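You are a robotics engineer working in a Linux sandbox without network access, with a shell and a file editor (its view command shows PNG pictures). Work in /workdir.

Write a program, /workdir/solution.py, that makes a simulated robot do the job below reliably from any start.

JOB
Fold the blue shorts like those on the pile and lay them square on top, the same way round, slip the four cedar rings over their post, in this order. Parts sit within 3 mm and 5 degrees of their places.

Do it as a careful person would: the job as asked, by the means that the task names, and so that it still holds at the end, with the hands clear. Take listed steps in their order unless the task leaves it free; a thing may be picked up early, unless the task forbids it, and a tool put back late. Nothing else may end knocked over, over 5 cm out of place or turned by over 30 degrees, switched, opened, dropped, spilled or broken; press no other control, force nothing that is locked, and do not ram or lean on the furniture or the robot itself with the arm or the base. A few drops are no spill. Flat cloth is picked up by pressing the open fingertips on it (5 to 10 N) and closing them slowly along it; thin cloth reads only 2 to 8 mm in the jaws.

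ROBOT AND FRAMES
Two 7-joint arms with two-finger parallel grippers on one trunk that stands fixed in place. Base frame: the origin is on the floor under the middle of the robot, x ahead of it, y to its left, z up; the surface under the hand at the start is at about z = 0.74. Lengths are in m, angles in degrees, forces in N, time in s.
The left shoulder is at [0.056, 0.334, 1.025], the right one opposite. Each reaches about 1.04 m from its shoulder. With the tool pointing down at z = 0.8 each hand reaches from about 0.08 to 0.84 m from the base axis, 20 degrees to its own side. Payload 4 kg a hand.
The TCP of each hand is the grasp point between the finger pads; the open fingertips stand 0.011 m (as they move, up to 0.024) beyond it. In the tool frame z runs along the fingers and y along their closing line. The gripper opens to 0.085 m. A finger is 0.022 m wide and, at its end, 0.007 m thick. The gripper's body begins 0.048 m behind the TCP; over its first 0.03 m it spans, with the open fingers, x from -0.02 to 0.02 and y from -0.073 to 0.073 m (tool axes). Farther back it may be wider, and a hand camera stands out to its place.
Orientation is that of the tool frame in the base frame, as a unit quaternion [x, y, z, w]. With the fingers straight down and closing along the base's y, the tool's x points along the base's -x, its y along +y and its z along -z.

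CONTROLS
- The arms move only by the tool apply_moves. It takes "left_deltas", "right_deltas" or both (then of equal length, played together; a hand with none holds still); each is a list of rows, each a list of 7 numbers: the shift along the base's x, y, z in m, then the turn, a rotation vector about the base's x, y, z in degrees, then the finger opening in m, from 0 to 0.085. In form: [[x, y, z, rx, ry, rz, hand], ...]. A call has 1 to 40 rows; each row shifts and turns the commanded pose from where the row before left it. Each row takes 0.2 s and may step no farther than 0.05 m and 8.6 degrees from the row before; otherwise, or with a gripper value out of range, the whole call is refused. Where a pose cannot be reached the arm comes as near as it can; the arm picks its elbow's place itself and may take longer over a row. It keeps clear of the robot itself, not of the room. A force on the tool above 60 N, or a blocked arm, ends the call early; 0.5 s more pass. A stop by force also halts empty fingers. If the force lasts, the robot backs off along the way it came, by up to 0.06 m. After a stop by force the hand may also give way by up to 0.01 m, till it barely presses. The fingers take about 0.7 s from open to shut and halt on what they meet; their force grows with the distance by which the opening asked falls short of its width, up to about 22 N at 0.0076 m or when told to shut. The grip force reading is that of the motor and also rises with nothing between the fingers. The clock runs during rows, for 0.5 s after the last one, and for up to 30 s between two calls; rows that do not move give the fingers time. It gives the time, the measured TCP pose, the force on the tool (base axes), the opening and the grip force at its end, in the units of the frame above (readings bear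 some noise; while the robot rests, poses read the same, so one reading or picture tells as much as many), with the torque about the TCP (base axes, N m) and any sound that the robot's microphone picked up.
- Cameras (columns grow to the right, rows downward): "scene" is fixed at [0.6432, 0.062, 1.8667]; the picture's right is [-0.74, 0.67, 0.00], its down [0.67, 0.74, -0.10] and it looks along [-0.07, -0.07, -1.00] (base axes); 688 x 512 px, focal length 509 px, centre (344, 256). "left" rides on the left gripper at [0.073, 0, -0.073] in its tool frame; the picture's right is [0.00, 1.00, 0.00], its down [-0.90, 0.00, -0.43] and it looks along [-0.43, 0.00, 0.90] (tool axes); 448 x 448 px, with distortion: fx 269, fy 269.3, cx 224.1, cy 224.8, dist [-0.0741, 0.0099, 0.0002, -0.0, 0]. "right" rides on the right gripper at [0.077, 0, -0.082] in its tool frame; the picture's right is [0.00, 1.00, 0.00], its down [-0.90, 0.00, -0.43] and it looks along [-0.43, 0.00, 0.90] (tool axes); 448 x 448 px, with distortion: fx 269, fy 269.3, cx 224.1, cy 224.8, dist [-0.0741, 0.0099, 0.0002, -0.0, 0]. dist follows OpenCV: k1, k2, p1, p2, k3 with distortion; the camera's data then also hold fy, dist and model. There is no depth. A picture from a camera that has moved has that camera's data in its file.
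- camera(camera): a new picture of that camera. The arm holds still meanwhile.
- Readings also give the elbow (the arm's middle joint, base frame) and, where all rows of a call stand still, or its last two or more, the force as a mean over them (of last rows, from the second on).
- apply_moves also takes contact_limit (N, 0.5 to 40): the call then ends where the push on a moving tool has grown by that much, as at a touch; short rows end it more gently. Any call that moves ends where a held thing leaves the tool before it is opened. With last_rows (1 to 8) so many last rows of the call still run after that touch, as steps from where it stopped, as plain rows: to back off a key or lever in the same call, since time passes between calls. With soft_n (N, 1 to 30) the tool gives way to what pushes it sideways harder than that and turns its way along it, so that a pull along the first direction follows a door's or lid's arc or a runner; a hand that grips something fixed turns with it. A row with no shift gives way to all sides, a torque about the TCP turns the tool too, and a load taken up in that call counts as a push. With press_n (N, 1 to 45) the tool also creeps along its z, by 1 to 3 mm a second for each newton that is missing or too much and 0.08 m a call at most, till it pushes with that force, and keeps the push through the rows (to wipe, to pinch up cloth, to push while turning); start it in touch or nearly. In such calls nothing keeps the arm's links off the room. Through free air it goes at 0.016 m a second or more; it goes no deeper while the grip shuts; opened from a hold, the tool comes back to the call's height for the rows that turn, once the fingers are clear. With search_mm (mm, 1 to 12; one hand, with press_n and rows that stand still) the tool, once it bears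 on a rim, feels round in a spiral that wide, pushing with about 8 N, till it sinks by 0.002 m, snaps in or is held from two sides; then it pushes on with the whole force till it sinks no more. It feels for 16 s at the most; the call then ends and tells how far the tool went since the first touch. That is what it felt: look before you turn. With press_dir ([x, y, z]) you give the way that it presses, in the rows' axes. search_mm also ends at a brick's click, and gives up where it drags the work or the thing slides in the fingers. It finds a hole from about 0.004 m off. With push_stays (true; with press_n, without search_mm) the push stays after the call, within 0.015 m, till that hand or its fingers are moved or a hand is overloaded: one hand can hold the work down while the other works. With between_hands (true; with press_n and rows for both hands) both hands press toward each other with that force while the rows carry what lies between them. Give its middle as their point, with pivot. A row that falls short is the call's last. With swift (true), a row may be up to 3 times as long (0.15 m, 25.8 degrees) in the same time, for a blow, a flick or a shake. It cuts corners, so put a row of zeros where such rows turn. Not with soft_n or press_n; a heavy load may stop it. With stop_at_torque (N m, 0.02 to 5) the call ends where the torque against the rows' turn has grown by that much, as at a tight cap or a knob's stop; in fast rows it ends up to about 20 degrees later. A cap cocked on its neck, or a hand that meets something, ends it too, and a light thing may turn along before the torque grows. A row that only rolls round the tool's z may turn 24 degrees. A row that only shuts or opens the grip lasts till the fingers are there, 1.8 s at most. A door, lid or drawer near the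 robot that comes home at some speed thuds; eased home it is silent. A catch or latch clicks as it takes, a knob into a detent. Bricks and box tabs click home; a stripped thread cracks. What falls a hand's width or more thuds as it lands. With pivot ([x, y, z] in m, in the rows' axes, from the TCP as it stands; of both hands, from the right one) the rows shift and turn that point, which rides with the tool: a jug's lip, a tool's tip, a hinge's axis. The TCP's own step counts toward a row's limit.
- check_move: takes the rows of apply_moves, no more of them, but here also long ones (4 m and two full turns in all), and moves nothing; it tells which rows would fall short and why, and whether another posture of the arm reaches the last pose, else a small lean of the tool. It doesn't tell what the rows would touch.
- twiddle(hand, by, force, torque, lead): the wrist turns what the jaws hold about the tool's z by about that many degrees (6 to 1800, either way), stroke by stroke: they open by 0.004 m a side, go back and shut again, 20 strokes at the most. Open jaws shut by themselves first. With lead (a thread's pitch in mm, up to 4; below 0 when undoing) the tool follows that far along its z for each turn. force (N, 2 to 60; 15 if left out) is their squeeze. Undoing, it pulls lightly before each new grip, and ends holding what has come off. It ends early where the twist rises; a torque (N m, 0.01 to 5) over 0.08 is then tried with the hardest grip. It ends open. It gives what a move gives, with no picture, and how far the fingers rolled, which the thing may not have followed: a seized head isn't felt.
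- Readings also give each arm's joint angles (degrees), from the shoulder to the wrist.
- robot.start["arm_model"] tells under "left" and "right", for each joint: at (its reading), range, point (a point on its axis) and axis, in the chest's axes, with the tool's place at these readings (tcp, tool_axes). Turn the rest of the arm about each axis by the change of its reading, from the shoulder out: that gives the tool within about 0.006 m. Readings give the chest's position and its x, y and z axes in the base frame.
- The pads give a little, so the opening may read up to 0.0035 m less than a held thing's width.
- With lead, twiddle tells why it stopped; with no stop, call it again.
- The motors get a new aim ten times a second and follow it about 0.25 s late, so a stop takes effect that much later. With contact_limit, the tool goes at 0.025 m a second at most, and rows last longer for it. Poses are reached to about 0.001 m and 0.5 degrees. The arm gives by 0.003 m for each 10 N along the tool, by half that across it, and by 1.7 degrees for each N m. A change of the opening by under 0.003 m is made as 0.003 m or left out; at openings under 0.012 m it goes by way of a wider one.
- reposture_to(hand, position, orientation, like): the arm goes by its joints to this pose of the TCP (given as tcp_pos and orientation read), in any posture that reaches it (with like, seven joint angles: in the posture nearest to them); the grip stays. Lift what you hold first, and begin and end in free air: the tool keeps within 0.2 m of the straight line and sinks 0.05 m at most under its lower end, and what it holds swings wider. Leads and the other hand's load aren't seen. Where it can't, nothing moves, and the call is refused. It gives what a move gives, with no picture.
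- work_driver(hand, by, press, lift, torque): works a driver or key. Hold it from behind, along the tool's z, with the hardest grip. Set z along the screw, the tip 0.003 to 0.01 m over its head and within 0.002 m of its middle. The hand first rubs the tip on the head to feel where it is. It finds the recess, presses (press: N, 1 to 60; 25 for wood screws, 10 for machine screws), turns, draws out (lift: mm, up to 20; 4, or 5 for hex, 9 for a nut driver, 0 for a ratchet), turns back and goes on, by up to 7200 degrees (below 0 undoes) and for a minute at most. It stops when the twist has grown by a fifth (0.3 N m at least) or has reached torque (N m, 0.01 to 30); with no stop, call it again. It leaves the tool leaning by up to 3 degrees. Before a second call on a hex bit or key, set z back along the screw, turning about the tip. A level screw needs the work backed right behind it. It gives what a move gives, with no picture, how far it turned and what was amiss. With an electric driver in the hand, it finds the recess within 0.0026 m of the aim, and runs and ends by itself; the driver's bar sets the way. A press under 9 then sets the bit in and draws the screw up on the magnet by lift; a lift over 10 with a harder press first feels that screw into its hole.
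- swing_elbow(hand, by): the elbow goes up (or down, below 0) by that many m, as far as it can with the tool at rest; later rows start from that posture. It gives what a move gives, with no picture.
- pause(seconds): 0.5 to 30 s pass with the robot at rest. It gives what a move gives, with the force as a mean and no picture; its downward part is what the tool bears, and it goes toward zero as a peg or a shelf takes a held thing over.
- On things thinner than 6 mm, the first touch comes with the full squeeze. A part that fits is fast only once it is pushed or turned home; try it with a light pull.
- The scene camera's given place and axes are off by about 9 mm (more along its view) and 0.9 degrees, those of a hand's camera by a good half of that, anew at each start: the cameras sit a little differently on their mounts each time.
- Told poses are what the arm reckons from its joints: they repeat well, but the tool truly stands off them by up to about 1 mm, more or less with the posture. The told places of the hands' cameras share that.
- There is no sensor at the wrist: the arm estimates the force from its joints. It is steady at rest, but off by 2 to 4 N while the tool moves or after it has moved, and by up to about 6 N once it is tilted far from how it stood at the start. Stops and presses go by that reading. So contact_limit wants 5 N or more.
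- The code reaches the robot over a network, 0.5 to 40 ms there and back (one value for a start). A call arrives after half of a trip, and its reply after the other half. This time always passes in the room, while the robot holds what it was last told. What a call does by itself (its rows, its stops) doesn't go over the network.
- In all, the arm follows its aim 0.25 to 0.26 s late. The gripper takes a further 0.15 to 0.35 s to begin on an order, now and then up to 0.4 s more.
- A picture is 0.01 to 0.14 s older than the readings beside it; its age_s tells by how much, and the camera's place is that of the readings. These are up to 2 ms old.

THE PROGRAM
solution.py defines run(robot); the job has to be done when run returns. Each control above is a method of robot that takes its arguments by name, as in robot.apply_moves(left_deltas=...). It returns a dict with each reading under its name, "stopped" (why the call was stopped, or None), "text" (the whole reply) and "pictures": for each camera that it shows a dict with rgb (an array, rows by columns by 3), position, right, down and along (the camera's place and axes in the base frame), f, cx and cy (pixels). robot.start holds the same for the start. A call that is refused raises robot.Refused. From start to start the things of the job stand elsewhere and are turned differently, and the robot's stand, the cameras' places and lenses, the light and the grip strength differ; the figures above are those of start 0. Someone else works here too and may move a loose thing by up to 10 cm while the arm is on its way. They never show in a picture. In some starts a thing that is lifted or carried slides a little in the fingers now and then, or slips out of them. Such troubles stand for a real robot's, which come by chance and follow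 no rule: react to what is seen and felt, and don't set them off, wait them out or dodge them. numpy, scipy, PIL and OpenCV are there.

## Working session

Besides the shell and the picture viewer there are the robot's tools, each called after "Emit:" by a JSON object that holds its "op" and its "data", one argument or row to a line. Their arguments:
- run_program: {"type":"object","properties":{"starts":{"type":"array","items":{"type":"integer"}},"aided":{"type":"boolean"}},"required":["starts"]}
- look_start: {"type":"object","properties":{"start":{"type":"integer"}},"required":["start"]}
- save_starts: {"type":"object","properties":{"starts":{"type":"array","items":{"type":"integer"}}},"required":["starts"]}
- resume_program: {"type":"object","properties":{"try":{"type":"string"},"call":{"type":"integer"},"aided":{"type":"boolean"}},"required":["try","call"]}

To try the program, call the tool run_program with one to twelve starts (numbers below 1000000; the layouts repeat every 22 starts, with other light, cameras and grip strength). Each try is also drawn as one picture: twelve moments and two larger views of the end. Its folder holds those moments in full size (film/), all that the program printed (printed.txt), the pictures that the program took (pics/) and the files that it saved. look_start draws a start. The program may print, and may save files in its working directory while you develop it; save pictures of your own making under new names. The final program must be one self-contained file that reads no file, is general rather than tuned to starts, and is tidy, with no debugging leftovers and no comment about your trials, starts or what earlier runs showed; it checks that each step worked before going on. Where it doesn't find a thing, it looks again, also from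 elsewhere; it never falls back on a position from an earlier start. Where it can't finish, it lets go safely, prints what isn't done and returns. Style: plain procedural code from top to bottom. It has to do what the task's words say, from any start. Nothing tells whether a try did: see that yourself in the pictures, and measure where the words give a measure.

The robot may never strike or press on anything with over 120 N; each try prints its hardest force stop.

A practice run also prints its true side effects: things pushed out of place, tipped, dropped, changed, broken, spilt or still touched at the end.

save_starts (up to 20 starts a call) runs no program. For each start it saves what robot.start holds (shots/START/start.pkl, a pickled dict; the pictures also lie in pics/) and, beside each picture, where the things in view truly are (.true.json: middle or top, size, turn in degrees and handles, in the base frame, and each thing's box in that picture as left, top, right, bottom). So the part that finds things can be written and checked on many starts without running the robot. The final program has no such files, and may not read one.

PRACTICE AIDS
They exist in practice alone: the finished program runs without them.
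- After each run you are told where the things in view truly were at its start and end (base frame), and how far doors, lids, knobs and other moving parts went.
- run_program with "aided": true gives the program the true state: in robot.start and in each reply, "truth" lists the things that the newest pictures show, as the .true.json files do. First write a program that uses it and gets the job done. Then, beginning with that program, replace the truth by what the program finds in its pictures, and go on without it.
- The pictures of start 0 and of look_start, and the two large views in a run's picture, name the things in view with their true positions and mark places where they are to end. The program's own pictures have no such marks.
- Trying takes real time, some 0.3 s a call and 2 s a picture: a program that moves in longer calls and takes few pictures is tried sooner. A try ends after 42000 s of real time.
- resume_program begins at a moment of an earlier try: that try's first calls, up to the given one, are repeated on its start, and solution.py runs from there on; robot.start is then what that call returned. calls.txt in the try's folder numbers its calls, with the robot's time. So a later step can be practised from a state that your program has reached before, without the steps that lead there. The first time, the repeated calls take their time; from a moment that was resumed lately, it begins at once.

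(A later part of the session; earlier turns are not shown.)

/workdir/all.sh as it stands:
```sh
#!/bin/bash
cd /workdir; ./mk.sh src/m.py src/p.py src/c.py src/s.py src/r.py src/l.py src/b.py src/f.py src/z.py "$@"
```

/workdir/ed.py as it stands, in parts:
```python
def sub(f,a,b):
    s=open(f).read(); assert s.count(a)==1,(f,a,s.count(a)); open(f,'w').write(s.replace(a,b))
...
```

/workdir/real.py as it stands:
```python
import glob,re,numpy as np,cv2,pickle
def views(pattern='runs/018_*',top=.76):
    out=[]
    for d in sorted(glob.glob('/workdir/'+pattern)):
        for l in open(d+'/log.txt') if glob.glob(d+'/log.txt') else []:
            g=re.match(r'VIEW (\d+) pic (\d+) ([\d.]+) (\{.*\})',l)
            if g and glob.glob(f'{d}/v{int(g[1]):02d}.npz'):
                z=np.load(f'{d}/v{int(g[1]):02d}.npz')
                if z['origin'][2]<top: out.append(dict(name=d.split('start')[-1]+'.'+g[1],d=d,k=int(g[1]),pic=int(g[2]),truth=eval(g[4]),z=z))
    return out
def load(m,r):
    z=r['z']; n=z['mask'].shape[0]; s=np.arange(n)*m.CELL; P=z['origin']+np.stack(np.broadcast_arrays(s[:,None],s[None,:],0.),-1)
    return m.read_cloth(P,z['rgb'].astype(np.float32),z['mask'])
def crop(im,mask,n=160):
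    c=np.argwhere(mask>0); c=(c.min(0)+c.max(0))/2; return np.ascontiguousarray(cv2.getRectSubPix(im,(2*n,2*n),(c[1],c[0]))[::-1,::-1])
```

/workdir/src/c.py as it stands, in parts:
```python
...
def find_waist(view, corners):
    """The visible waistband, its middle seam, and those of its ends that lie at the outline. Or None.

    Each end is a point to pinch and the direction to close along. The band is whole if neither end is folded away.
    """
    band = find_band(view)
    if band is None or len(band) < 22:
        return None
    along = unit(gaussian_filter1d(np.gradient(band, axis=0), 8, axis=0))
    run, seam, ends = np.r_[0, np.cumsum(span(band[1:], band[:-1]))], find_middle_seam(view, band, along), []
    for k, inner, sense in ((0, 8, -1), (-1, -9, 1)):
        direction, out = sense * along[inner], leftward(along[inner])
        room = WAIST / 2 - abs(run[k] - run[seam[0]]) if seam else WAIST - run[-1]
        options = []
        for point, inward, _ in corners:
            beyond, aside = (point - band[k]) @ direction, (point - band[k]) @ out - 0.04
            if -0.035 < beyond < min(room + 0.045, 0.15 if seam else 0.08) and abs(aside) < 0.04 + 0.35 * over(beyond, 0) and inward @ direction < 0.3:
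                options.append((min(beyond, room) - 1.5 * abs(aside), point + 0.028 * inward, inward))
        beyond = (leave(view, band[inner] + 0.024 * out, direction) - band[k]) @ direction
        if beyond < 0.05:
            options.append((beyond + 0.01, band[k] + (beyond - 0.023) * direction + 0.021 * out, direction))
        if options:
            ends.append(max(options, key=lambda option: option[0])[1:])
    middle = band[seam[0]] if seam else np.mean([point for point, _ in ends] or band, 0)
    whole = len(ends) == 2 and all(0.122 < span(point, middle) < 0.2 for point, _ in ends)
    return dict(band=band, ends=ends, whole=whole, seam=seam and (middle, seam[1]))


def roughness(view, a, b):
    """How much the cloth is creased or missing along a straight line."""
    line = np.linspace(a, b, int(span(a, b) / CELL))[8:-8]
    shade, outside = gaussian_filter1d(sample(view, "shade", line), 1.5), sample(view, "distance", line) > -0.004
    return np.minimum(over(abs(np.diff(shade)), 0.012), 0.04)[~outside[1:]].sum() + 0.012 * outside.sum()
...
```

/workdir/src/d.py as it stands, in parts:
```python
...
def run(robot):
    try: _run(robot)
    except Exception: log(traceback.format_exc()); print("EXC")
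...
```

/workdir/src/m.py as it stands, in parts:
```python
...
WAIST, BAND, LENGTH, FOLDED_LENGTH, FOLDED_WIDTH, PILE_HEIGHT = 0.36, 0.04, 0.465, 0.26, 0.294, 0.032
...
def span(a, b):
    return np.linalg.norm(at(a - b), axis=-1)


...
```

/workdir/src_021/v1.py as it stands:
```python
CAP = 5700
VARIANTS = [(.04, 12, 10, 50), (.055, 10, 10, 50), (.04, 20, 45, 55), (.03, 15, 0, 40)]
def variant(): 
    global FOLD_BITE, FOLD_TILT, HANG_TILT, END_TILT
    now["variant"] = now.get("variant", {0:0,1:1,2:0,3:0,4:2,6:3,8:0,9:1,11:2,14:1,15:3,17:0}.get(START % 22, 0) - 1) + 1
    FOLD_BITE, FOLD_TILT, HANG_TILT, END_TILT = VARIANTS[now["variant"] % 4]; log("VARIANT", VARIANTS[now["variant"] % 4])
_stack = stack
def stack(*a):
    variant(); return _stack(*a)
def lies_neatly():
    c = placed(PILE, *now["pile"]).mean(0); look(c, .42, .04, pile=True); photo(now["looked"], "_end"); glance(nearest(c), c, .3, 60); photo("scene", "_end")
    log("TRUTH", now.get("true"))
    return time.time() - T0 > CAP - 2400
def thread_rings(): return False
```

```bash
cd /workdir && cat src/l.py src/b.py src/z.py
```

```text
# ---------------------------------------------------------------- planning two-handed moves

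def strain(hand, p, closing=None):
    """How far points on the table are beyond the easy reach of fingers that close along a direction."""
    d = at(p - shoulder(hand))
    along = 0 if closing is None else dot(d, closing)
    across = np.sqrt(over(dot(d, d), along ** 2))
    return over(np.sqrt(along ** 2 + over(across, 0.26) ** 2 + 0.008), 0.70) + over(0.34, np.linalg.norm(d, axis=-1))


def least_lean(hand, p, closing=None):
    """The fingers' direction at points where the tool closes level along a direction and leans as little as it can."""
    d = p - shoulder(hand)
    aside = 0 * d if closing is None else dot(d, closing)[..., None] * closing
    far = np.linalg.norm(d - aside, axis=-1, keepdims=True)
    short = (dot(d, d)[..., None] + WRIST ** 2 - 0.72 ** 2) / (2 * WRIST * far)
    lean = np.clip(np.arcsin(np.clip(d[..., 2:] / far, -1, 1)) + np.arcsin(np.clip(short, -1, 1)), 0, 1.6)
    return np.sin(lean) * unit(at(d - aside)) - np.cos(lean) * UP


def crowding(places, fingers=None):
    """How much too close the arms come with the hands at these places and their fingers in these directions."""
    limbs = []
    for hand in HANDS:
        tcp = places[hand] - shoulder(hand)
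        wrist = tcp - WRIST * (fingers[hand] if fingers else least_lean(hand, places[hand]))
        elbow = elbow_for(wrist)
        points = [tcp + part * (wrist - tcp) for part in (0.12, 0.4, 0.7, 1)] + [(wrist + elbow) / 2, elbow, elbow / 2, 0 * elbow]
        limbs.append((shoulder(hand) + np.stack(points, -2)).astype(np.float32))
    radii = np.float32([0.075, 0.085] + [0.095] * 6)
    apart = np.linalg.norm(limbs[0][..., :, None, :] - limbs[1][..., None, :, :], axis=-1) - radii - radii[:, None]
    return over(0, apart.min((-1, -2))) + over(places["right"][..., 1], places["left"][..., 1])


def taking_cost(a, b):
    """The cost of taking the cloth at point a with the left hand and at b with the right one."""
    cost = 6 * crowding({"left": at(a, TABLE + 0.06), "right": at(b, TABLE + 0.06)})
    return cost + sum(8 * strain(hand, p) + 0.4 * over(span(p, shoulder(hand)), 0.84) for hand, p in zip(HANDS, (a, b)))


def plan_lay(lead, width, length, breadth, then):
    """The best way to lay down cloth that hangs from both hands, with lead on the left as they go forward.

    Returns the cost, the point between the hands at the end, and the direction of travel. The cloth trails by length
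    and reaches out by breadth to each side; then(point) prices what is to be done with it next.
    """
    depth, along, angle = np.meshgrid(np.arange(0.03, 0.6, 0.02), np.arange(-0.46, 0.6, 0.02), np.arange(0, 360, 7.5))
    place, forward = on_table(depth.ravel(), along.ravel()), way(angle.ravel())
    sides = {lead: width / 2, other(lead): -width / 2}

    def point(back, side, height=0.0):
        return place - back * forward + side * leftward(forward) + height * UP

    cost = 0
    for hand, side in sides.items():
        start, end = point(length, side), point(0, side)
        far, depth = span(start, shoulder(hand)), dot(start - now["table"][0], now["table"][1])
        cost += 8 * (strain(hand, end) + off_table(end, -0.07) + over(depth, 0.61) + over(0.36, far))
        cost += 5 * over(far, 1.0) + 0.5 * over(span(point(length + 0.08, side), shoulder(hand)), 1.0)
        cost += 0.1 * over(span(end, shoulder(hand)), 0.7) + 0.5 * (off_table(end, 0.05) + on_pile(end, 0.06))
    for back in np.linspace(0, length, 4):
        for side, weight in ((-1, 0.3), (-0.65, 2), (0, 3), (0.65, 2), (1, 0.3)):
            p = point(back, side * (width / 2 + (breadth - width / 2) * min(0.3 + 1.3 * back / length, 1)))
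            cost += weight * off_table(p, 0.02) + 0.03 * off_table(p, 0.08) + (0.4 if side else 5) * on_pile(p, 0.06)
    for thing in now["things"]:
        cost += 3 * depth_in(thing["place"], place, forward, (-length - 0.1, 0.12), (-breadth - 0.07, breadth + 0.07))
    keep = np.argsort(cost)[:9000]
    place, forward, cost = place[keep], forward[keep], cost[keep]
    cost += then(point)
    for part in (0, 0.5, 1):
        cost += 1.5 * crowding({hand: point(part * length, side, part * length + 0.03) for hand, side in sides.items()})
    return cost.min(), place[cost.argmin()], forward[cost.argmin()]


def crossing_cost(left, right):
    """The cost of taking the halved shorts at both ends of their cross fold."""
    across = unit(right - left)
    places = {"left": at(left + 0.03 * across, TABLE + 0.03), "right": at(right - 0.04 * across, TABLE + 0.03)}
    fingers = {hand: unit(least_lean(hand, places[hand], across) + 0.15 * SIDE[hand] * across) for hand in HANDS}
    cost = 4 * crowding(places, fingers)
    for hand, p in places.items():
        roll, far = abs(wrap(heading(across) + 90 - outward(hand, p))), span(p, shoulder(hand))
        cost += 8 * strain(hand, p - 0.05 * SIDE[hand] * across, across) + 0.4 * over(far, 0.72)
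        cost += 0.002 * over(roll, 70) + 0.03 * over(roll, 130) + 4 * over(far, 0.72) * (roll > 95)
    return cost


def plan_halving(lead):
    """Lay the shorts hanging from their middle line, hems in the lead hand, where they can be taken and put on the pile."""
    def then(point):
        rim = [point(*p) for p in ((0, -0.245), (0.18, -0.225), (0.24, 0.02), (0.245, 0.255), (0, 0.23), (0, 0))]
        return crossing_cost(point(0, 0.005), point(0.24, 0.03)) + sum(3 * (off_table(p, 0.02) + on_pile(p, 0.05)) for p in rim)

    return plan_lay(lead, 0.42, 0.25, 0.24, then)


def halving_cost(lead, middle, hems):
    """The cost of taking the flat shorts by the hems with the lead hand, and by the waist's middle with the other."""
    down = unit(hems - middle)
    places = {lead: at(hems, TABLE + 0.03), other(lead): at(middle + 0.03 * down, TABLE + 0.03)}
    closings = {lead: leftward(down), other(lead): down}
    cost = 4 * crowding(places, {hand: least_lean(hand, places[hand], closings[hand]) for hand in HANDS})
    return cost + sum(8 * strain(h, places[h], closings[h]) + 0.4 * over(span(places[h], shoulder(h)), 0.72) for h in HANDS)


def plan_spreading(lead, line=None):
    """Lay the shorts hanging from their waist where they can be halved next. The hands' line now has this heading."""
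    def then(point):
        cost = np.minimum(*(halving_cost(hand, point(-0.02, 0), point(0.42, 0)) + now["halving"][hand][0] for hand in HANDS))
        cost += 6 * (off_table(point(0, 0), 0.06) + off_table(point(0.45, 0), 0.09) + on_pile(point(0.45, 0), 0.1))
        return cost + (0 if line is None else 0.0006 * abs(wrap(heading(SIDE[lead] * (point(0, 1) - point(0, 0))) - line)))

    return plan_lay(lead, 0.30, 0.44, 0.29, then)


def plan_opening(lead, width):
    """Lay the shorts hanging from any two corners so that their far end can be taken and spread next."""
    cost, _, onward = now["spreading"][other(lead)]

    def then(point):
        pairs = [(point(0.38, 0.06), point(0.22, -0.2)), (point(0.22, 0.2), point(0.38, -0.06))]
        reach = sum(taking_cost(*pair[::SIDE[lead]]) for pair in pairs)
        return cost + 0.3 * reach + 0.001 * abs(wrap(heading(point(1, 0) - point(0, 0)) - heading(onward)))

    return plan_lay(lead, width, 0.42, max(0.23, width / 2 + 0.05), then)


def plan_folding():
    """Plan where the shorts are halved and spread, for each hand as the lead. Returns the least cost."""
    now["halving"] = {hand: plan_halving(hand) for hand in HANDS}
    now["spreading"] = {hand: plan_spreading(hand) for hand in HANDS}
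    return min(plan[0] for plan in now["spreading"].values())


def part_way(pose, goal, part):
    """The pile's pose when it has gone this part of the way to a goal."""
    ahead = way(heading(pose[1]) + part * wrap(heading(goal[1]) - heading(pose[1])))
    middle = (1 - part) * placed(PILE_MIDDLE, *pose) + part * placed(PILE_MIDDLE, *goal)
    return middle - placed(PILE_MIDDLE, 0, ahead), ahead


def stacking_cost(pose):
    """The cost of laying the shorts on the pile with both hands, if the pile lay so."""
    cost = 0
    for hand, right in zip(HANDS, (0.06, 0.22)):
        start, end = placed((0.32, right), *pose), placed((0.015, right), *pose)
        cost += 8 * (strain(hand, end) + over(0.42, span(end, shoulder(hand))) + over(dot(start - now["table"][0], now["table"][1]), 0.61))
        cost += 8 * over(span(start, shoulder(hand)), 1.0) + 0.004 * over(abs(wrap(heading(pose[1]) - outward(hand, end))), 90)
    return cost


def choose_berth():
    """The pose for the pile in which both hands reach over it and there is room to fold the shorts beside it."""
    start, things, shifts = now["pile"], now["things"], np.arange(-0.5, 0.5, 0.02)
    depth, along, roll = (values.ravel() for values in np.meshgrid(shifts, shifts, np.arange(-60, 61, 7.5)))
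    middle, ahead = placed(PILE_MIDDLE, *start) + on_table(depth, along) - on_table(0, 0), way(heading(start[1]) + roll)
    goal, far = (middle - placed(PILE_MIDDLE, 0, ahead), ahead), np.hypot(depth, along)
    cost = stacking_cost(goal) + 0.1 * (far > 0.01) + 0.6 * far + 0.002 * abs(roll) + 0.02 * over(abs(roll), 200 * far)
    cost += 8 * np.minimum(*(over(span(middle, shoulder(hand)), 0.88) for hand in HANDS))
    cost += sum(8 * off_table(placed(corner, *goal), 0.015) for corner in PILE[[0, 1, 7, 9]])
    cost += 8 * np.max([on_pile(now["shorts"][::15, None], 0.035, part_way(start, goal, part)) for part in (0.5, 1)], (0, 1))
    options = []
    for lane in shifts[1::2]:
        k = np.argmin(cost + (abs(along - lane) > 0.001) * 9)
        if cost[k] < cost.min() + 0.5:
            now.update(pile=(goal[0][k], goal[1][k]), things=[])
            options.append((cost[k] + plan_folding(), now["pile"]))
    now.update(pile=start, things=things)
    return min(options, key=lambda option: option[0])[1]


# ---------------------------------------------------------------- moving the pile

def look_at_pile():
    return look(placed(PILE_MIDDLE, *now["pile"]), 0.42, now["height"], pile=True)


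def find_pile():
    """Look again where the pile lies."""
    view = look_at_pile()
    if view:
        origin, ahead, misfit = fit_shape(view, now["outline"], heading(now["pile"][1]) + np.array([-20, 0, 20]))
        if misfit < 0.03:
            now["pile"] = origin, ahead


def pile_offset(goal):
    """The shift of the pile's middle and the turn that lead to a goal."""
    return placed(PILE_MIDDLE, *goal) - placed(PILE_MIDDLE, *now["pile"]), wrap(heading(goal[1]) - heading(now["pile"][1]))


def pile_error(goal):
    shift, roll = pile_offset(goal)
    return np.hypot(span(shift, 0), 0.003 * roll)


def drag(goal):
    """Press the open fingertips on the bare pile and draw it toward a pose."""
    shift, roll = pile_offset(goal)
    part = min(1, 30 / max(abs(roll), 1))
    start = at(placed(PILE_MIDDLE, *now["pile"]), TABLE + PILE_HEIGHT)
    hand = nearest(start, start + part * shift)
    closing = outward(hand, start + 0.3 * part * shift) + 90 - 0.3 * part * roll
    poses = []
    for k in np.linspace(0, part, 4):
        rotation = level(hand, start + k * shift + 0.03 * UP, way(closing + 1.2 * k * roll))
        poses.append((start + k * shift - tip_offset(rotation, 0.08), rotation, 0.08, 3))
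    p, rotation = poses[0][:2]
    rest(other(hand))
    travel(hand, p + 0.1 * UP, reaching(hand, p + 0.1 * UP, rotation))
    go(hand, p + 0.015 * UP, rotation, 0.08)
    go(hand, p - 0.006 * UP, contact_limit=6)
    sunk = (position(hand) - p)[2] * UP
    move({hand: [(q + sunk, *others) for q, *others in poses]}, step=0.015, press_n=26, press_dir=[0, 0, -1])
    rise(hand)
    now["pile"] = part_way(now["pile"], goal, part)
    return True


def prodding(hand, start, end, normal):
    """A rotation in which the shut fingertips push the pile's side while the rest of the hand stays clear of it. Or None."""
    out = outward(hand, end)
    for lean in range(0, 65, 8):
        for skew in (0, -25, 25):
            for camera in (way(out), normal, -normal):
                rotation = frame(turn(way(out + skew - 90), lean).apply(-UP), camera)
                offset = tip_offset(rotation, 0)
                body = rotation.apply(hand_corners(0)[4:]) - offset
                if ((body[:, 2] > np.where(body @ normal > -0.005, 0.06, 0.004)).all() and abs(wrap(yaw_of(rotation) - out)) < 140
                        and all(slack(hand, p - offset, rotation) > 0 for p in (start, end))):
                    return rotation
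    return None


def plan_pushes(goal):
    """Straight pushes on the pile's sides, the best first: the error left, start, end, the side's normal, the pile's new pose."""
    side, part, slant = (values.ravel() for values in np.meshgrid(range(4), np.linspace(0, 1, 11), (-20, -10, 0, 10, 20)))
    first, last = (placed(PILE_SIDES[side, k], *now["pile"]) for k in (0, 1))
    start, normal = first + part[:, None] * (last - first), -leftward(unit(last - first))
    along, arm = way(heading(normal) + slant), start - placed(PILE_MIDDLE, *now["pile"])
    shift, roll = pile_offset(goal)
    turned, slips, ends = 0 * part, 0 * part, []
    for length in np.arange(0.004, 0.17, 0.004):
        lever = span(arm, 0)[:, None] * way(heading(arm) + turned)
        spin = np.cross(lever, along)[:, 2] / (PILE_GYRATION ** 2 + dot(arm, arm))
        slips += 0.0002 * over(abs(wrap(heading(along - spin[:, None] * leftward(lever)) - heading(normal) - turned)), 25)
        turned = turned + np.degrees(0.004 * spin)
        moved = length * along + arm - span(arm, 0)[:, None] * way(heading(arm) + turned)
        ends.append((np.hypot(span(moved, shift), 0.003 * (turned - roll)) + slips + 0.1 * length, length + 0 * part, turned, *moved.T))
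    ends = np.array(ends)
    errors, lengths, turned, *moved = ends[ends[:, 0].argmin(0), :, range(len(part))].T
    for k in np.argsort(errors):
        ahead = way(heading(now["pile"][1]) + turned[k])
        origin = start[k] - arm[k] + np.transpose(moved)[k] - placed(PILE_MIDDLE, 0, ahead)
        yield errors[k], start[k] - 0.035 * along[k], start[k] + (lengths[k] - 0.008) * along[k], normal[k], (origin, ahead)


def push(goal):
    """Give the pile the best push toward a pose that a hand can make."""
    obstacles = np.vstack([now["shorts"], *(thing["place"] for thing in now["things"])])
    for error, start, end, normal, pose in plan_pushes(goal):
        worthwhile = error < pile_error(goal) - 0.002 and span(obstacles, start - 0.03 * normal).min() > 0.07
        for hand in sorted(HANDS, key=lambda hand: span(end, shoulder(hand))) if worthwhile else []:
            rotation = prodding(hand, start, end, normal)
            if rotation is not None:
                start, end = (at(p, TABLE + 0.005) - tip_offset(rotation, 0) for p in (start, end))
                rest(other(hand))
                hover(hand, start, rotation)
                go(hand, start + 0.06 * UP, rotation, 0.0)
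                if move({hand: [(start, None, None, 2), (end, None, None, int(span(start, end) / 0.02) + 1)]}):
                    now["pile"] = pose
                back = position(hand) + 0.02 * unit(start - end)
                move({hand: [(back,), (back + 0.06 * UP, reaching(hand, back + 0.06 * UP, rotation))]})
                return True
    return False


def move_pile(goal, tolerance, bare):
    """Bring the pile to a pose, looking after each stroke. With the shorts on it, it is only pushed from the side."""
    for attempt in range(8):
        before = now["pile"]
        stroke = drag if bare and span(pile_offset(goal)[0], 0) > 0.04 else push
        if pile_error(goal) < tolerance or not stroke(goal):
            break
        find_pile()
        if pile_error(before) < 0.003:
            break
    return pile_error(goal) < 0.045


# ---------------------------------------------------------------- the job

def run(robot):
    begin(robot)
    if not survey():
        print("Not done: the shorts, the pile, the post or the rings were not found; nothing was moved.")
    else:
        place = now["pile"]
        make_room()
        move_pile(now["berth"], 0.025, True)
        if not fold_shorts():
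            print("Not done: the shorts do not lie folded on the pile.")
        if not move_pile(place, 0.012, False):
            print("Not done: the pile is not back in its place.")
        if not return_post():
            print("Not done: the post is not back in its place.")
        if not thread_rings():
            print("Not done: not all four rings are on the post.")
    for hand in HANDS:
        rise(hand)
    for hand in HANDS:
        rest(hand)
```

```bash
cd /workdir && cat src/s.py src/d.py src/v1.py; cat t12.py y3.py; cat ed.py mk.sh
```

```text
# ---------------------------------------------------------------- the table and what is on it

def brightening(pictures, normal, offsets, along):
    """How strongly the pictures turn from dark to bright across a line, for each offset along its normal."""
    points = TABLE * UP + offsets[:, None, None] * normal + along[:, None] * leftward(normal)
    total = np.zeros(len(offsets))
    for picture in pictures:
        rgb, seen = colours(picture, points)
        shade = np.log(rgb.sum(-1) + 30)
        seen &= (rgb.max(-1) > 30) & ~blue(rgb)
        step = shade[4:] - shade[:-4]
        total[2:-2] += (np.sign(step) * np.clip(abs(step) - 0.15, 0, 0.5) * (seen[4:] & seen[:-4])).sum(1)
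    return gaussian_filter1d(total, 1)


def find_table(first, later):
    """The middle of the table's front edge and the direction into the table. Its ends show only in later pictures."""
    offsets, angles = np.arange(0.3, 0.65, 0.004), np.arange(-70, 70.1, 1.0)
    scores = np.array([brightening(first, way(a), offsets, np.arange(-0.7, 0.7, 0.02)) for a in angles])
    best = np.unravel_index(scores.argmax(), scores.shape)
    ahead, front = way(angles[best[0]]), offsets[best[1]]
    middles, depths = np.arange(-0.45, 0.45, 0.004), front + np.arange(0.02, TABLE_DEPTH, 0.02)
    right = brightening(first + later, leftward(ahead), middles - TABLE_LENGTH / 2, -depths)
    left = brightening(first + later, -leftward(ahead), -middles[::-1] - TABLE_LENGTH / 2, depths)[::-1]
    return at(front * ahead + bool(later) * middles[(left + right).argmax()] * leftward(ahead), TABLE), ahead


def on_table(depth, along):
    """The point so far into the table and so far to the left of its middle."""
    front, ahead = now["table"]
    return front + np.multiply.outer(depth, ahead) + np.multiply.outer(along, leftward(ahead))


def off_table(points, margin):
    """How far points lie outside the table top, shrunk by a margin."""
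    front, ahead = now["table"]
    depth, along = dot(points - front, ahead), dot(points - front, leftward(ahead))
    return over(abs(depth - TABLE_DEPTH / 2), TABLE_DEPTH / 2 - margin) + over(abs(along), TABLE_LENGTH / 2 - margin)


def on_pile(points, margin, pose=None):
    return depth_in(points, *(pose or now["pile"]), (-margin, FOLDED_LENGTH + margin), (-FOLDED_WIDTH - margin, margin))


def scan(depth=0.21, shift=0.0):
    """Pictures along the whole table."""
    pictures = []
    for along in (0.57, 0.19, -0.19, -0.57):
        target = on_table(depth, along + shift)
        hand = nearest(target)
        pictures.append(glance(hand, target, 0.52, np.clip(wrap(heading(now["table"][1]) - outward(hand, target)), -60, 60)))
    return pictures


def list_things(pictures):
    """The loose rings and the post in the pictures, each at the place given by the nearest of them."""
    things = []
    found = [wooden_things(picture, on_table(TABLE_DEPTH / 2, 0), 0.85) for picture in pictures]
    for kind in ("post", "ring"):
        seen = sorted(((span(p, picture["position"]), k, p) for k, picture in enumerate(pictures) for p in found[k][kind]),
                      key=lambda s: s[:2])
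        for group in groups([s[2] for s in seen], 0.036):
            place = seen[group[0]][2]
            if all(span(place, t["place"]) > 0.07 for t in things if t["kind"] == "post"):
                things.append({"kind": kind, "place": place})
    return things


def every(kind):
    return [thing for thing in now["things"] if thing["kind"] == kind]


def find_things(pictures):
    """Find the post and the rings that are not yet on it, looking again from elsewhere while some are missing."""
    for depth, shift in ((0.21, 0), (0.42, -0.1), (0.12, 0.15), (None, None)):
        now["things"] = list_things(pictures)
        if len(every("post")) == 1 and len(every("ring")) >= 4 - now["threaded"]:
            return True
        if depth:
            pictures += scan(depth, shift)
    return False


def find_blue(pictures):
    """The middles of the blue things on the table, the largest first."""
    points = grid(on_table(TABLE_DEPTH / 2, 0) + 0.015 * UP, 0.9, 0.006)
    votes = np.zeros(points.shape[:2])
    for picture in pictures:
        rgb, seen = colours(picture, points)
        votes += seen * np.where(blue(rgb), 1, -1.1)
    cloth = closed((votes > 0) & (off_table(points, 0) == 0), 0.006, 0.006).astype(np.uint8)
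    parts = max((blobs(cv2.erode(cloth, disk(depth, 0.006)), 15) for depth in (0.03, 0.05, 0.07)), key=lambda parts: min(len(parts), 2))
    return [points[part].mean(0) for part in parts]


def survey():
    """Find the table, the rings, the post, the pile and the shorts, and calibrate both hands' cameras."""
    pictures = [dict(picture, camera=name, gap=OPEN) for name, picture in now["robot"].start["pictures"].items()]
    now.update(table=find_table(pictures, []), threaded=0)
    views = scan()
    now["table"] = find_table(pictures, views)
    if not find_things(views):
        return False
    for hand in HANDS[::-1]:
        rings = sorted(every("ring"), key=lambda ring: abs(span(ring["place"], shoulder(hand)) - 0.55))
        if not any(calibrate(hand, ring["place"]) for ring in rings):
            return False
    now["table"] = find_table(pictures, views)
    if not find_things(views):
        return False
    places = find_blue(views)[:2]
    if len(places) < 2:
        places = find_blue(scan(0.4, 0.1))[:2]
    views = [view for view in (look(place, 0.45, PILE_HEIGHT - 0.004, pile=True) for place in places) if view]
    if len(views) < 2:
        return False
    fits = [fit_shape(view, PILE, range(0, 360, 45)) for view in views]
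    k = np.argmin([fit[2] for fit in fits])
    now.update(pile=fits[k][:2], outline=PILE, height=PILE_HEIGHT - 0.004, shorts=views[1 - k]["edge"])
    return fits[k][2] < 0.03


# ---------------------------------------------------------------- dev
import time, os, pickle, traceback
T0 = time.time()
def fmt(x):
    if isinstance(x, (np.ndarray, float, np.floating)): return np.round(np.asarray(x, float), 3).tolist()
    if isinstance(x, (tuple, list)): return [fmt(y) for y in x]
    if isinstance(x, dict): return '<view>' if 'mask' in x else '<pic>' if 'rgb' in x else '<ways>' if 'left' in x and isinstance(x['left'], tuple) else {k: fmt(v) for k, v in x.items()}
    if isinstance(x, Rotation): return 'R'
    return x
def log(*a):
    with open("log.txt", "a") as f: print(*[fmt(x) for x in a], file=f)
def note(tag, *hands):
    r = now["reading"]
    extra = [l for l in r['text'].split('\n') if l and not l.startswith(('stops so far', 'left_', 'right_', 'chest', 'time_s')) and 'allow a turn' not in l]
    log(f"   {tag} t={r['time_s']} real={time.time()-T0:.0f}", *[f"{h[0]}:{np.round(r[h+'_tcp_pos'],3).tolist()} lean{lean_of(orientation(h)):.0f} F{r[h+'_force']} g{r[h+'_finger_gap']}" for h in hands], extra or '')
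_move, _travel = move, travel
def move(ways, **k):
    ok = _move(ways, **k); note('move' if ok else 'MOVE!', *ways); return ok
def travel(hand, p, rotation):
    ok = _travel(hand, p, rotation)
    if not ok: note('TRAVEL!', hand); log('   wanted', p)
    return ok
def photo(hand, tag=""):
    r = now["robot"].camera(camera=hand); now["n"] = now.get("n", 0) + 1
    if not tag: now["looked"] = hand
    p = dict(r["pictures"][hand], camera=hand, gap=gap(hand) if hand in HANDS else 0)
    for t in r.get("truth") or []:
        if t["name"] == "blue shorts": now["true"] = t
    pickle.dump(dict(pic=p, truth=r.get("truth"), mount=now["mount"][hand], t=now["reading"]["time_s"]), open(f"s{now['n']:03d}{tag}.pkl", "wb"))
    if tag: log("   PHOTO", now["n"], tag, hand)
    return p
_look = look
def look(*a, **k):
    v = _look(*a, **k); now["v"] = now.get("v", 0) + 1
    log("VIEW", now["v"], "pic", now["n"], v and v["area"], {k: now.get("true", {}).get(k) for k in ("own_corners", "neck", "top_z", "lies_open")})
    if v: np.savez_compressed(f"v{now['v']:02d}.npz", origin=v["points"][0, 0], rgb=np.clip(v["rgb"], 0, 255).astype(np.uint8), mask=v["mask"])
    return v
def traced(name, args=True, result=True):
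    f = globals()[name]
    def g(*a, **k):
        if args: log(">", name, f"real={time.time()-T0:.0f}", *(a if args is True else args(*a)))
        r = f(*a, **k)
        if result: log("<", name, r if result is True else result(r))
        return r
    globals()[name] = g
for n in ("calibrate", "shift", "thread", "lay", "halve", "stack", "move_pile", "drag", "push", "fetch", "take_up", "slide", "tauten", "make_room", "return_post", "thread_rings"): traced(n)
for n in ("fit_shape", "find_legs", "find_table", "list_things", "grip", "spot", "fold_shorts"): traced(n, False)
traced("spread"); traced("open_out", lambda *a: a[3:], False); traced("find_waist", False, lambda w: w and {k: w[k] for k in ("ends", "whole", "seam")})
_survey = survey
def survey():
    ok = _survey(); log("SURVEY", ok, now["mount"], now.get("pile")); pickle.dump({k: now.get(k) for k in ("table", "pile", "mount", "things")}, open("world.pkl", "wb")); return ok
START = int(("x_start0" + os.getcwd()).split("start")[-1].split("_")[0].split("/")[0])
CAP = 1e9
_find_shorts = find_shorts
def find_shorts(*a):
    v = _find_shorts(*a)
    if time.time() - T0 > CAP + 1200 * (a[0] == 0.44): raise TimeoutError
    return v
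_fold_shorts = fold_shorts
def fold_shorts():
    try: return _fold_shorts()
    except TimeoutError: log("TIME"); return False
    except Exception: log(traceback.format_exc()); print("EXC"); return False
_run = run
def run(robot):
    try: _run(robot)
    except Exception: log(traceback.format_exc()); print("EXC")
_find_pile = find_pile
def find_pile():
    guess = now["pile"]; _find_pile(); o, a = now["pile"]
    log("PILE", placed(PILE_MIDDLE, o, a), heading(a), "guess", placed(PILE_MIDDLE, *guess), heading(guess[1]))
_choose = choose_berth
def choose_berth():
    b = _choose(); log("BERTH", placed(PILE_MIDDLE, *b), heading(b[1]), "from", placed(PILE_MIDDLE, *now["pile"]), heading(now["pile"][1])); return b
CAP = 5400
VARIANTS = [(.04, .055, .05, "brush", 0), (.03, .045, .05, "brush", 0), (.04, .055, .062, "sweep", 0), (.03, .05, .05, "sweep", .015)]
def variant():
    global WAIST_BITE
    now["variant"] = now.get("variant", {0:0,1:1,3:2,4:3,6:0,8:1,9:2,11:3,15:0,17:1,12:2,20:3}.get(START % 22, 0) - 1) + 1
    v = now["var"] = VARIANTS[now["variant"] % 4]; CROSS_BITES.update(left=v[0], right=v[1]); WAIST_BITE = v[2]; log("VARIANT", v)
_fh = flatten_and_halve
def flatten_and_halve(*a):
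    variant(); return _fh(*a)
_stack, _carry, _let_go, _lay = stack, carry, let_go, lay
def stack(*a):
    now["stacking"] = True; r = _stack(*a); now["stacking"] = False; return r
def lay(lead, plan, width, lengths, ground=TABLE, pitch=0):
    return _lay(lead, plan, width, lengths, ground + (now["var"][4] if pitch else 0), pitch)
def carry(ways):
    if not now.get("stacking"): return _carry(ways)
    for part in (slice(0, 1), slice(1, 5), slice(5, 9)):
        ok = _carry({h: ways[h][part] for h in ways})
        for c in ("scene", "left", "right"): photo(c, "_carry")
    return ok
def let_go(aways):
    if not (now.get("stacking") and now["var"][3] == "sweep" and any(a.any() for a in aways.values())): return _let_go(aways)
    ways = {}
    for hand in HANDS:
        p, R = position(hand), orientation(hand); out = unit(at(p - position(other(hand)))); w = CROSS_BITES[hand] + .015
        q = p + (w - gap(hand)) / 2 * out + .004 * UP; r = q - .05 * R.apply(UP) + .02 * UP; ways[hand] = [(q, R, w, 2), (r, R, w), (at(r, TABLE + HOVER), R, OPEN)]
    move(ways)
_ln = lies_neatly
def lies_neatly():
    _ln(); c = placed(PILE_MIDDLE, *now["pile"]); log("TRUTH", now.get("true")); log("PILEPOSE", *now["pile"])
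    for hand in HANDS:
        for z, back in ((.2, .3), (.24, .27), (.28, .24), (.3, .2), (.33, .14), (.35, .05)):
            eye = at(c, TABLE + z) - back * way(outward(hand, c)); R = frame(at(c, TABLE + .04) - eye, way(outward(hand, c))) * turn([0, 1, 0], 20)
            p = eye - R.apply([.075, 0, -.078])
            if slack(hand, p, R) > 0 and p[2] - hangs_below(R, OPEN) > TABLE + .09: rest(other(hand)); travel(hand, p, R); photo(hand, "_end"); break
    now["looked"] = "right"
    return time.time() - T0 > CAP - 1500
_run2 = run
def thread_rings(): return False
def return_post(): return False
import sys,real,cv2,numpy as np,pickle,collections
from fake import module
from multiprocessing import Pool
m=module(); m.now['pile']=(np.array([9,9,0.]),m.way(0)); V={r['d'].split('/')[-1][1:3]+'/'+r['name']:r for r in real.views('runs/0[12][0-9]_*') if r['k']>2 and r['truth'].get('own_corners') and '/022' not in r['d']}
for r in V.values(): r['z']=dict(r['z'])
import os; FB=m.find_band
def job(n):
    r=V[n]; v=real.load(m,r); T=np.array(r['truth']['own_corners']); C=m.find_corners(v); f='/workdir/cache/band_'+n.replace('/','_')+'.pkl'
    if not os.path.exists(f): pickle.dump(FB(v),open(f,'wb'))
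    m.find_band=lambda v:pickle.load(open(f,'rb')); w=m.find_waist(v,C)
    s=v['shade']; hp=s-cv2.GaussianBlur(s,(0,0),4); g=np.clip(150+hp*350+(s-np.median(s[v['mask']>0]))*150,0,255); g[v['mask']==0]=235
    im=cv2.cvtColor(g.astype(np.uint8),cv2.COLOR_GRAY2BGR); px=lambda p:tuple(int(round(x)) for x in ((np.array(p[:2])-v['points'][0,0,:2])/m.CELL)[::-1])
    for k,p in enumerate(T): cv2.circle(im,px(p),5,(0,160,0) if k<2 else (0,0,255),2)
    for p in w['band'][::3] if w else []: cv2.circle(im,px(p),1,(255,0,0),-1)
    for p,i,sw in C: cv2.circle(im,px(p-.01*i),2+int(2*sw),(200,0,200),-1)
    m.now.update(tries=0,released=[m.UP],dice=np.random.default_rng(0)); E=[e[0] for e in w['ends']] if w and w['whole'] else ([q[1:] for q in m.corner_pairs(v,C,w,.024)]+[[]])[0]
    for e in E: cv2.drawMarker(im,px(e),(0,140,255),cv2.MARKER_TILTED_CROSS,12,3)
    exposed=(m.sample(v,'distance',T[2:])>-.03).all() and m.span(T[2],T[3])>.12
    said=bool(w and w['whole']); right=said and m.span(np.array(E)[:,None],T[2:]).min(0).max()<.055
    kind='hit' if right else 'wrong' if said and exposed else 'false' if said else 'miss' if exposed else 'none'
    lab=lambda p:'OoWwx'[np.argmin(np.r_[m.span(T,p),.06])]; two=''.join(sorted(lab(p) for p in E))
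    if kind in('none','miss'): kind={'OW':'diag','ow':'diag','Ow':'side','Wo':'side','Ww':'ww','Oo':'oo'}.get(two,'other')
    if v['area']<.065 and r['k']==3: kind='heap'
    return n,kind,real.crop(im,v['mask'],160),(m.span(*E) if said else 0),bool(w and w['seam'])
if __name__=='__main__':
    with Pool(2) as p: R=p.map(job,list(V))
    print(collections.Counter(r[1] for r in R)); S=int(sys.argv[1]); N=int(sys.argv[2]); ims=[]
    for n,kind,im,d,s in sorted(R,key=lambda r:r[1]):
        if kind in sys.argv[3:] or kind+n[:2] in sys.argv[3:]: im=cv2.resize(im,(S,S),interpolation=cv2.INTER_AREA); cv2.putText(im,f"{n} {kind} {d:.2f}{'S'*s}",(2,11),0,.38,(0,0,200),1,cv2.LINE_AA); ims.append(im)
    ims+=[ims[0]*0]*(-len(ims)%N); cv2.imwrite('v/a.png',np.vstack([np.hstack(ims[k:k+N]) for k in range(0,len(ims),N)]))
import real,re,numpy as np
from fake import module
m=module()
V=[r for r in real.views('runs/02[03]_*',.79)]
for i,r in enumerate(V[:-1]):
    L=open(r['d']+'/log.txt').read(); T=L[L.index(f"VIEW {r['k']} "):].split('\nVIEW')[0]
    if '> open_out' not in T or '> lay' not in T or not r['truth'].get('own_corners') or V[i+1]['d']!=r['d']: continue
    pre=T.split('< grip')[0].split('\n')[-2]; P={h:np.array(eval(p)) for h,p in re.findall(r'([lr]):(\[.*?\])',pre)}; lead=re.search(r'> lay real=\d+ (\w)',T)[1]; o='r' if lead=='l' else 'l'
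    v=real.load(m,r); fwd=-m.leftward(m.unit(m.at(P[lead]-P[o]))); behind=(v['middle']-(P['l']+P['r'])/2)@fwd
    C=np.array(r['truth']['own_corners']); lab=''.join(sorted('OoWwx'[np.argmin(np.r_[m.span(C,p),.065])] for p in P.values()))
    n=V[i+1]; w=real.load(m,n); C2=np.array(n['truth']['own_corners']); exp=(m.sample(w,'distance',C2[2:])>-.03).sum()
    print(r['d'].split('/')[-1][1:3]+'/'+r['name'],'HEAP' if v['area']<.07 else '',lab,'flip' if behind>0 else 'same',round(abs(behind),3),'w',re.search(r'< tauten ([\d.]+)',T)[1],'-> area',round(w['area'],3),'W at edge',exp,'WW',round(float(m.span(C2[2],C2[3])),2))
def sub(f,a,b):
    s=open(f).read(); assert s.count(a)==1,(f,a,s.count(a)); open(f,'w').write(s.replace(a,b))
def cut(f,first,last,new):
    s=open(f).read(); i=s.index(first); j=s.index(last,i) if last else len(s); open(f,'w').write(s[:i]+new+s[j:])
#!/bin/bash
cat "$@" > /workdir/solution.py
```

```bash
cd /workdir && export OMP_NUM_THREADS=1 && (time timeout 280 python3 y3.py | sort -k2,2 -k3,3) 2>&1 | tail -70; cat pk.py st.py pt.py
```

```text
23/6.5  ow flip 0.117 w 0.473 -> area 0.13 W at edge 1 WW 0.35
23/1.9  ow same 0.004 w 0.472 -> area 0.065 W at edge 2 WW 0.26
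23/9.12  ow same 0.05 w 0.47 -> area 0.081 W at edge 2 WW 0.28
20/0.7  ox flip 0.202 w 0.495 -> area 0.157 W at edge 2 WW 0.17
20/15.11  ox flip 0.076 w 0.452 -> area 0.139 W at edge 1 WW 0.08
20/15.4  ox flip 0.076 w 0.497 -> area 0.154 W at edge 2 WW 0.28
20/17.8  ox flip 0.186 w 0.496 -> area 0.153 W at edge 2 WW 0.28
20/9.12  ox flip 0.091 w 0.495 -> area 0.101 W at edge 1 WW 0.08
23/11.8  ox flip 0.192 w 0.472 -> area 0.156 W at edge 2 WW 0.26
23/20.14  ox flip 0.13 w 0.474 -> area 0.145 W at edge 2 WW 0.3
23/4.11  ox flip 0.125 w 0.47 -> area 0.081 W at edge 0 WW 0.09
23/6.6  ox flip 0.107 w 0.471 -> area 0.138 W at edge 2 WW 0.34
20/0.12  ox same 0.098 w 0.497 -> area 0.124 W at edge 1 WW 0.31
23/9.5  ox same 0.05 w 0.479 -> area 0.17 W at edge 2 WW 0.36
20/14.4  wx flip 0.091 w 0.456 -> area 0.121 W at edge 1 WW 0.31
20/15.10  wx flip 0.017 w 0.379 -> area 0.089 W at edge 2 WW 0.06
20/15.5  wx flip 0.166 w 0.436 -> area 0.154 W at edge 2 WW 0.32
20/17.4  wx flip 0.074 w 0.308 -> area 0.118 W at edge 2 WW 0.38
20/2.4  wx flip 0.085 w 0.455 -> area 0.131 W at edge 1 WW 0.36
20/2.6  wx flip 0.088 w 0.413 -> area 0.1 W at edge 2 WW 0.28
23/1.5  wx flip 0.095 w 0.438 -> area 0.128 W at edge 2 WW 0.36
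23/1.7  wx flip 0.089 w 0.442 -> area 0.12 W at edge 1 WW 0.35
23/12.5  wx flip 0.015 w 0.472 -> area 0.154 W at edge 1 WW 0.26
23/12.7  wx flip 0.085 w 0.471 -> area 0.128 W at edge 1 WW 0.35
23/8.9  wx flip 0.153 w 0.386 -> area 0.154 W at edge 2 WW 0.31
20/1.4  xx flip 0.067 w 0.466 -> area 0.145 W at edge 2 WW 0.19
20/17.6  xx flip 0.171 w 0.458 -> area 0.159 W at edge 2 WW 0.31
23/15.12  xx flip 0.09 w 0.301 -> area 0.095 W at edge 2 WW 0.09
23/8.5  xx flip 0.112 w 0.418 -> area 0.143 W at edge 1 WW 0.26
20/0.5  xx same 0.112 w 0.456 -> area 0.152 W at edge 2 WW 0.36
20/11.12  xx same 0.019 w 0.393 -> area 0.083 W at edge 2 WW 0.16
20/14.5  xx same 0.136 w 0.397 -> area 0.117 W at edge 2 WW 0.26
20/14.6  xx same 0.02 w 0.423 -> area 0.082 W at edge 1 WW 0.23
20/3.11  xx same 0.08 w 0.49 -> area 0.123 W at edge 1 WW 0.33
23/8.7  xx same 0.101 w 0.45 -> area 0.151 W at edge 1 WW 0.17
23/1.10 HEAP Oo flip 0.018 w 0.471 -> area 0.071 W at edge 2 WW 0.23
20/0.4 HEAP Ox flip 0.042 w 0.27 -> area 0.128 W at edge 0 WW 0.18
20/6.3 HEAP Ox same 0.054 w 0.232 -> area 0.123 W at edge 2 WW 0.19
20/8.10 HEAP Ox same 0.017 w 0.264 -> area 0.063 W at edge 0 WW 0.17
20/8.3 HEAP Ox same 0.083 w 0.278 -> area 0.149 W at edge 0 WW 0.1
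23/12.4 HEAP Ox same 0.011 w 0.236 -> area 0.093 W at edge 2 WW 0.19
23/3.15 HEAP Ox same 0.001 w 0.371 -> area 0.131 W at edge 2 WW 0.33
23/8.4 HEAP Ox same 0.084 w 0.298 -> area 0.159 W at edge 1 WW 0.11
23/15.11 HEAP Wo same 0.056 w 0.216 -> area 0.087 W at edge 0 WW 0.07
20/8.11 HEAP Wx flip 0.001 w 0.226 -> area 0.146 W at edge 2 WW 0.18
23/20.13 HEAP Wx same 0.054 w 0.471 -> area 0.13 W at edge 1 WW 0.28
20/2.8 HEAP wx same 0.012 w 0.443 -> area 0.061 W at edge 2 WW 0.26
23/0.8 HEAP wx same 0.04 w 0.422 -> area 0.174 W at edge 1 WW 0.31
20/1.3 HEAP xx same 0.046 w 0.338 -> area 0.112 W at edge 1 WW 0.16
20/11.3 HEAP xx same 0.008 w 0.445 -> area 0.141 W at edge 2 WW 0.36
20/14.3 HEAP xx flip 0.01 w 0.4 -> area 0.129 W at edge 1 WW 0.32
20/15.3 HEAP xx same 0.044 w 0.34 -> area 0.111 W at edge 1 WW 0.15
20/17.3 HEAP xx same 0.014 w 0.486 -> area 0.08 W at edge 1 WW 0.3
20/2.3 HEAP xx same 0.008 w 0.433 -> area 0.135 W at edge 2 WW 0.35
20/3.3 HEAP xx flip 0.012 w 0.444 -> area 0.139 W at edge 2 WW 0.35
20/9.3 HEAP xx same 0.044 w 0.334 -> area 0.122 W at edge 1 WW 0.13
23/0.6 HEAP xx flip 0.003 w 0.404 -> area 0.066 W at edge 2 WW 0.24
23/1.4 HEAP xx same 0.013 w 0.441 -> area 0.136 W at edge 2 WW 0.37
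23/11.4 HEAP xx flip 0.008 w 0.442 -> area 0.129 W at edge 2 WW 0.3
23/15.4 HEAP xx flip 0.008 w 0.404 -> area 0.142 W at edge 2 WW 0.37
23/17.4 HEAP xx same 0.013 w 0.456 -> area 0.134 W at edge 2 WW 0.33
23/20.5 HEAP xx same 0.009 w 0.424 -> area 0.135 W at edge 2 WW 0.29
23/3.8 HEAP xx flip 0.011 w 0.436 -> area 0.131 W at edge 2 WW 0.35
23/4.4 HEAP xx flip 0.009 w 0.406 -> area 0.129 W at edge 2 WW 0.26
23/6.4 HEAP xx same 0.009 w 0.433 -> area 0.134 W at edge 2 WW 0.31
23/9.4 HEAP xx same 0.012 w 0.468 -> area 0.133 W at edge 2 WW 0.37

real	0m6.531s
user	0m4.729s
sys	0m0.273s
# packets on the pile: true corners in the pile's frame, and the top view
import sys,re,glob,pickle,cv2,numpy as np
from fake import module
m=module(); ims=[]; S=int(sys.argv[2])
for st in sys.argv[3:]:
    d=f'runs/{sys.argv[1]}_start{st}'; L=open(d+'/log.txt').read().split('\n')
    for i,l in enumerate(L):
        if l.startswith('TRUTH'):
            T=eval(l[6:]); o,a=[np.array(eval(x)) for x in re.findall(r'\[.*?\]',L[i+1])]; loc=lambda p:(np.round([(np.array(p)-o)@a,-(np.array(p)-o)@m.leftward(a),p[2]-.772],3)*1000).astype(int).tolist()
            var=[x for x in L[:i] if x.startswith('VARIANT')][-1:]
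            print(st,var,'corners',[loc(p) for p in T['corners']],'own',[loc(p) for p in T['own_corners']],'neck',loc(T['neck']),'c',loc(T['centre']),'top',round(T['top_z']-.772,3),{k:v for k,v in T.items() if k not in('name','corners','own_corners','neck','centre','top_z','box')})
            k=int(re.match(r'VIEW (\d+)',[x for x in L[:i] if x.startswith('VIEW')][-1])[1]); z=np.load(f'{d}/v{k:02d}.npz'); 
            u,v=np.meshgrid(np.linspace(.33,-.07,S),np.linspace(-.055,.345,S),indexing='ij'); P=o+u[...,None]*a-v[...,None]*m.leftward(a); q=((P-z['origin'])[...,:2]/m.CELL).astype(np.float32)
            im=cv2.remap(z['rgb'][...,::-1].copy(),q[...,1],q[...,0],cv2.INTER_CUBIC); im=cv2.convertScaleAbs(im,alpha=1.5)
            px=lambda u,v:(int((v+.055)/.4*S),int((.33-u)/.4*S))
            cv2.polylines(im,[np.int32([px(*p) for p in m.PILE])],True,(0,255,255),1)
            for p in T['corners']: x=loc(p); cv2.circle(im,px(x[0]/1e3,x[1]/1e3),3,(255,0,255),-1)
            for j,p in enumerate(T['own_corners']+[T['neck']]): x=loc(p); cv2.circle(im,px(x[0]/1e3,x[1]/1e3),3,[(0,255,0),(0,0,255),(255,255,255)][j//2],-1)
            cv2.putText(im,st,(2,11),0,.4,(0,0,255),1,cv2.LINE_AA); ims.append(im)
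N=1600//S; ims+=[ims[0]*0]*(-len(ims)%N); cv2.imwrite('v/a.png',np.vstack([np.hstack(ims[k:k+N]) for k in range(0,len(ims),N)]))
# halved strips in their own frame, with the HALVED outline
import sys,real,re,cv2,numpy as np
from fake import module
m=module(); ims=[]; W,H=200,300
for r in real.views('runs/02[0-9]_*'):
    L=open(r['d']+'/log.txt').read(); pre=L[:L.index(f"VIEW {r['k']} ")].split('\nVIEW')[-1]; g=re.search(r'< halve (\[.*\])',pre)
    if not g: continue
    v=real.load(m,r); o,a,e=m.fit_shape(v,m.HALVED,[m.heading(np.array(eval(g[1])))])
    s=v['shade']; hp=s-cv2.GaussianBlur(s,(0,0),4); v['g']=np.clip(150+hp*350+(s-np.median(s[v['mask']>0]))*100,0,255); v['g'][v['mask']==0]=235
    u,w=np.meshgrid(np.linspace(.3,-.27,H),np.linspace(-.04,.34,W),indexing='ij'); im=cv2.cvtColor(m.sample(v,'g',m.placed(np.stack([u,w],-1),o,a)).astype(np.uint8),cv2.COLOR_GRAY2BGR)
    px=lambda u,w:(int((w+.04)/.38*W),int((.3-u)/.57*H)); cv2.polylines(im,[np.int32([px(*p) for p in m.HALVED])],True,(0,200,255),1)
    for k,p in enumerate(r['truth'].get('own_corners') or []): cv2.circle(im,px((p-o)@a,-(p-o)@m.leftward(a)),4,(0,160,0) if k<2 else (0,0,255),1)
    cv2.putText(im,f"{r['d'].split('/')[-1][1:3]}/{r['name']} m{e*1000:.0f} z{(r['truth']['top_z']-.74)*1000:.0f} {pre.split('> halve')[1].split()[1][0]}",(2,11),0,.4,(0,0,200),1,cv2.LINE_AA); ims.append(im)
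ims=ims[-int(sys.argv[1]):]; ims+=[ims[0]*0]*(-len(ims)%8); cv2.imwrite('v/a.png',np.vstack([np.hstack(ims[k:k+8]) for k in range(0,len(ims),8)]))
# true pose of the pile's two garments over a run, against what the program found
import sys,re,glob,pickle,numpy as np
from fake import module
m=module()
for d in sorted(glob.glob(f'runs/{sys.argv[1]}_*'),key=lambda d:int(d.split('start')[-1])):
    out=[]; n=0; last=None; T={}
    for f in sorted(glob.glob(d+'/s0*.pkl')):
        t=[t for t in pickle.load(open(f,'rb'))['truth'] or [] if t['name']=='folded shorts']
        T[int(f.split('/s')[-1][:3])]=t
    for l in open(d+'/log.txt'):
        g=re.match(r'VIEW \d+ pic (\d+)',l)
        if g: n=int(g[1])
        if l.startswith(('> drag','> push','> stack')): out.append(l[2:6])
        g=re.match(r'< fit_shape (.*)',l)
        if g: last=eval(g[1])
        if l.startswith('PILE ') and last:
            t=max(T.get(n,[]),T.get(n-1,[]),key=len); top=[x for x in t if x['centre'][2]>.757]; low=[x for x in t if x['centre'][2]<.757]
            if top:
                a=m.way(top[0]['yaw']+90); loc=lambda p:(int(1000*(p@a)),int(-1000*p@m.leftward(a))); o=np.array(top[0]['centre'])-m.placed((.130,.1517),0,a)
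                out.append(f"e{loc(m.placed((.13,.15),np.array(last[0]),np.array(last[1]))-m.placed((.13,.15),o,a))}{m.wrap(m.heading(np.array(last[1]))-m.heading(a)):+.0f} m{last[2]*1000:.0f}"+(f" low{loc(np.array(low[0]['centre'])-top[0]['centre'])}{m.wrap(low[0]['yaw']-top[0]['yaw']):+.0f}" if low else ''))
    print(d.split('start')[-1],' | '.join(out).replace(', ',','))
```

```bash
cd /workdir && cp -r src src_023 && export OMP_NUM_THREADS=1 && python3 - <<'E'
from ed import *
sub('src/c.py','''    for k, inner, sense in ((0, 8, -1), (-1, -9, 1)):
''','''    if seam and max(run[seam[0]], run[-1] - run[seam[0]]) > WAIST / 2 + 0.05:
        seam = None
    for k, inner, sense in ((0, 8, -1), (-1, -9, 1)):
''')
sub('src/c.py','''        if beyond < 0.05:
            options.append((beyond + 0.01, band[k] + (beyond - 0.023) * direction + 0.021 * out, direction))
        if options:
            ends.append(max(options, key=lambda option: option[0])[1:])
    middle = band[seam[0]] if seam else np.mean([point for point, _ in ends] or band, 0)
''','''        if beyond < 0.05:
            options.append((beyond + 0.01, band[k] + (beyond - 0.023) * direction + 0.021 * out, direction))
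        if run[-1] > 0.27:
            options.append((-1, band[k] - 0.005 * direction + 0.021 * out, direction))
        if options:
            ends.append(max(options, key=lambda option: option[0])[1:])
    middle = band[seam[0]] if seam else np.mean([point for point, _ in ends] or band, 0)
    if seam and sum(span(point, middle) > 0.122 for point, _ in ends) == 1:
        end = max(ends, key=lambda end: span(end[0], middle))
        mirrored = 2 * (middle - 0.02 * seam[1]) - end[0]
        ends = [end] + sorted(((point + 0.028 * inward, inward) for point, inward, _ in corners
                               if span(point + 0.028 * inward, mirrored) < 0.065), key=lambda end: span(end[0], mirrored))[:1]
''')
sub('t12.py',"    if kind in('none','miss'): kind=","    n+='!'*(kind=='miss')\n    if kind in('none','miss'): kind=")
sub('t12.py',"if kind in sys.argv[3:] or","if ('!' in n and 'miss' in sys.argv) or kind in sys.argv[3:] or")
E
./all.sh && python3 t12.py 200 8 miss wrong false
```

```text
Counter({'other': 134, 'hit': 59, 'side': 30, 'heap': 20, 'diag': 14, 'oo': 9, 'false': 5, 'ww': 1})
```

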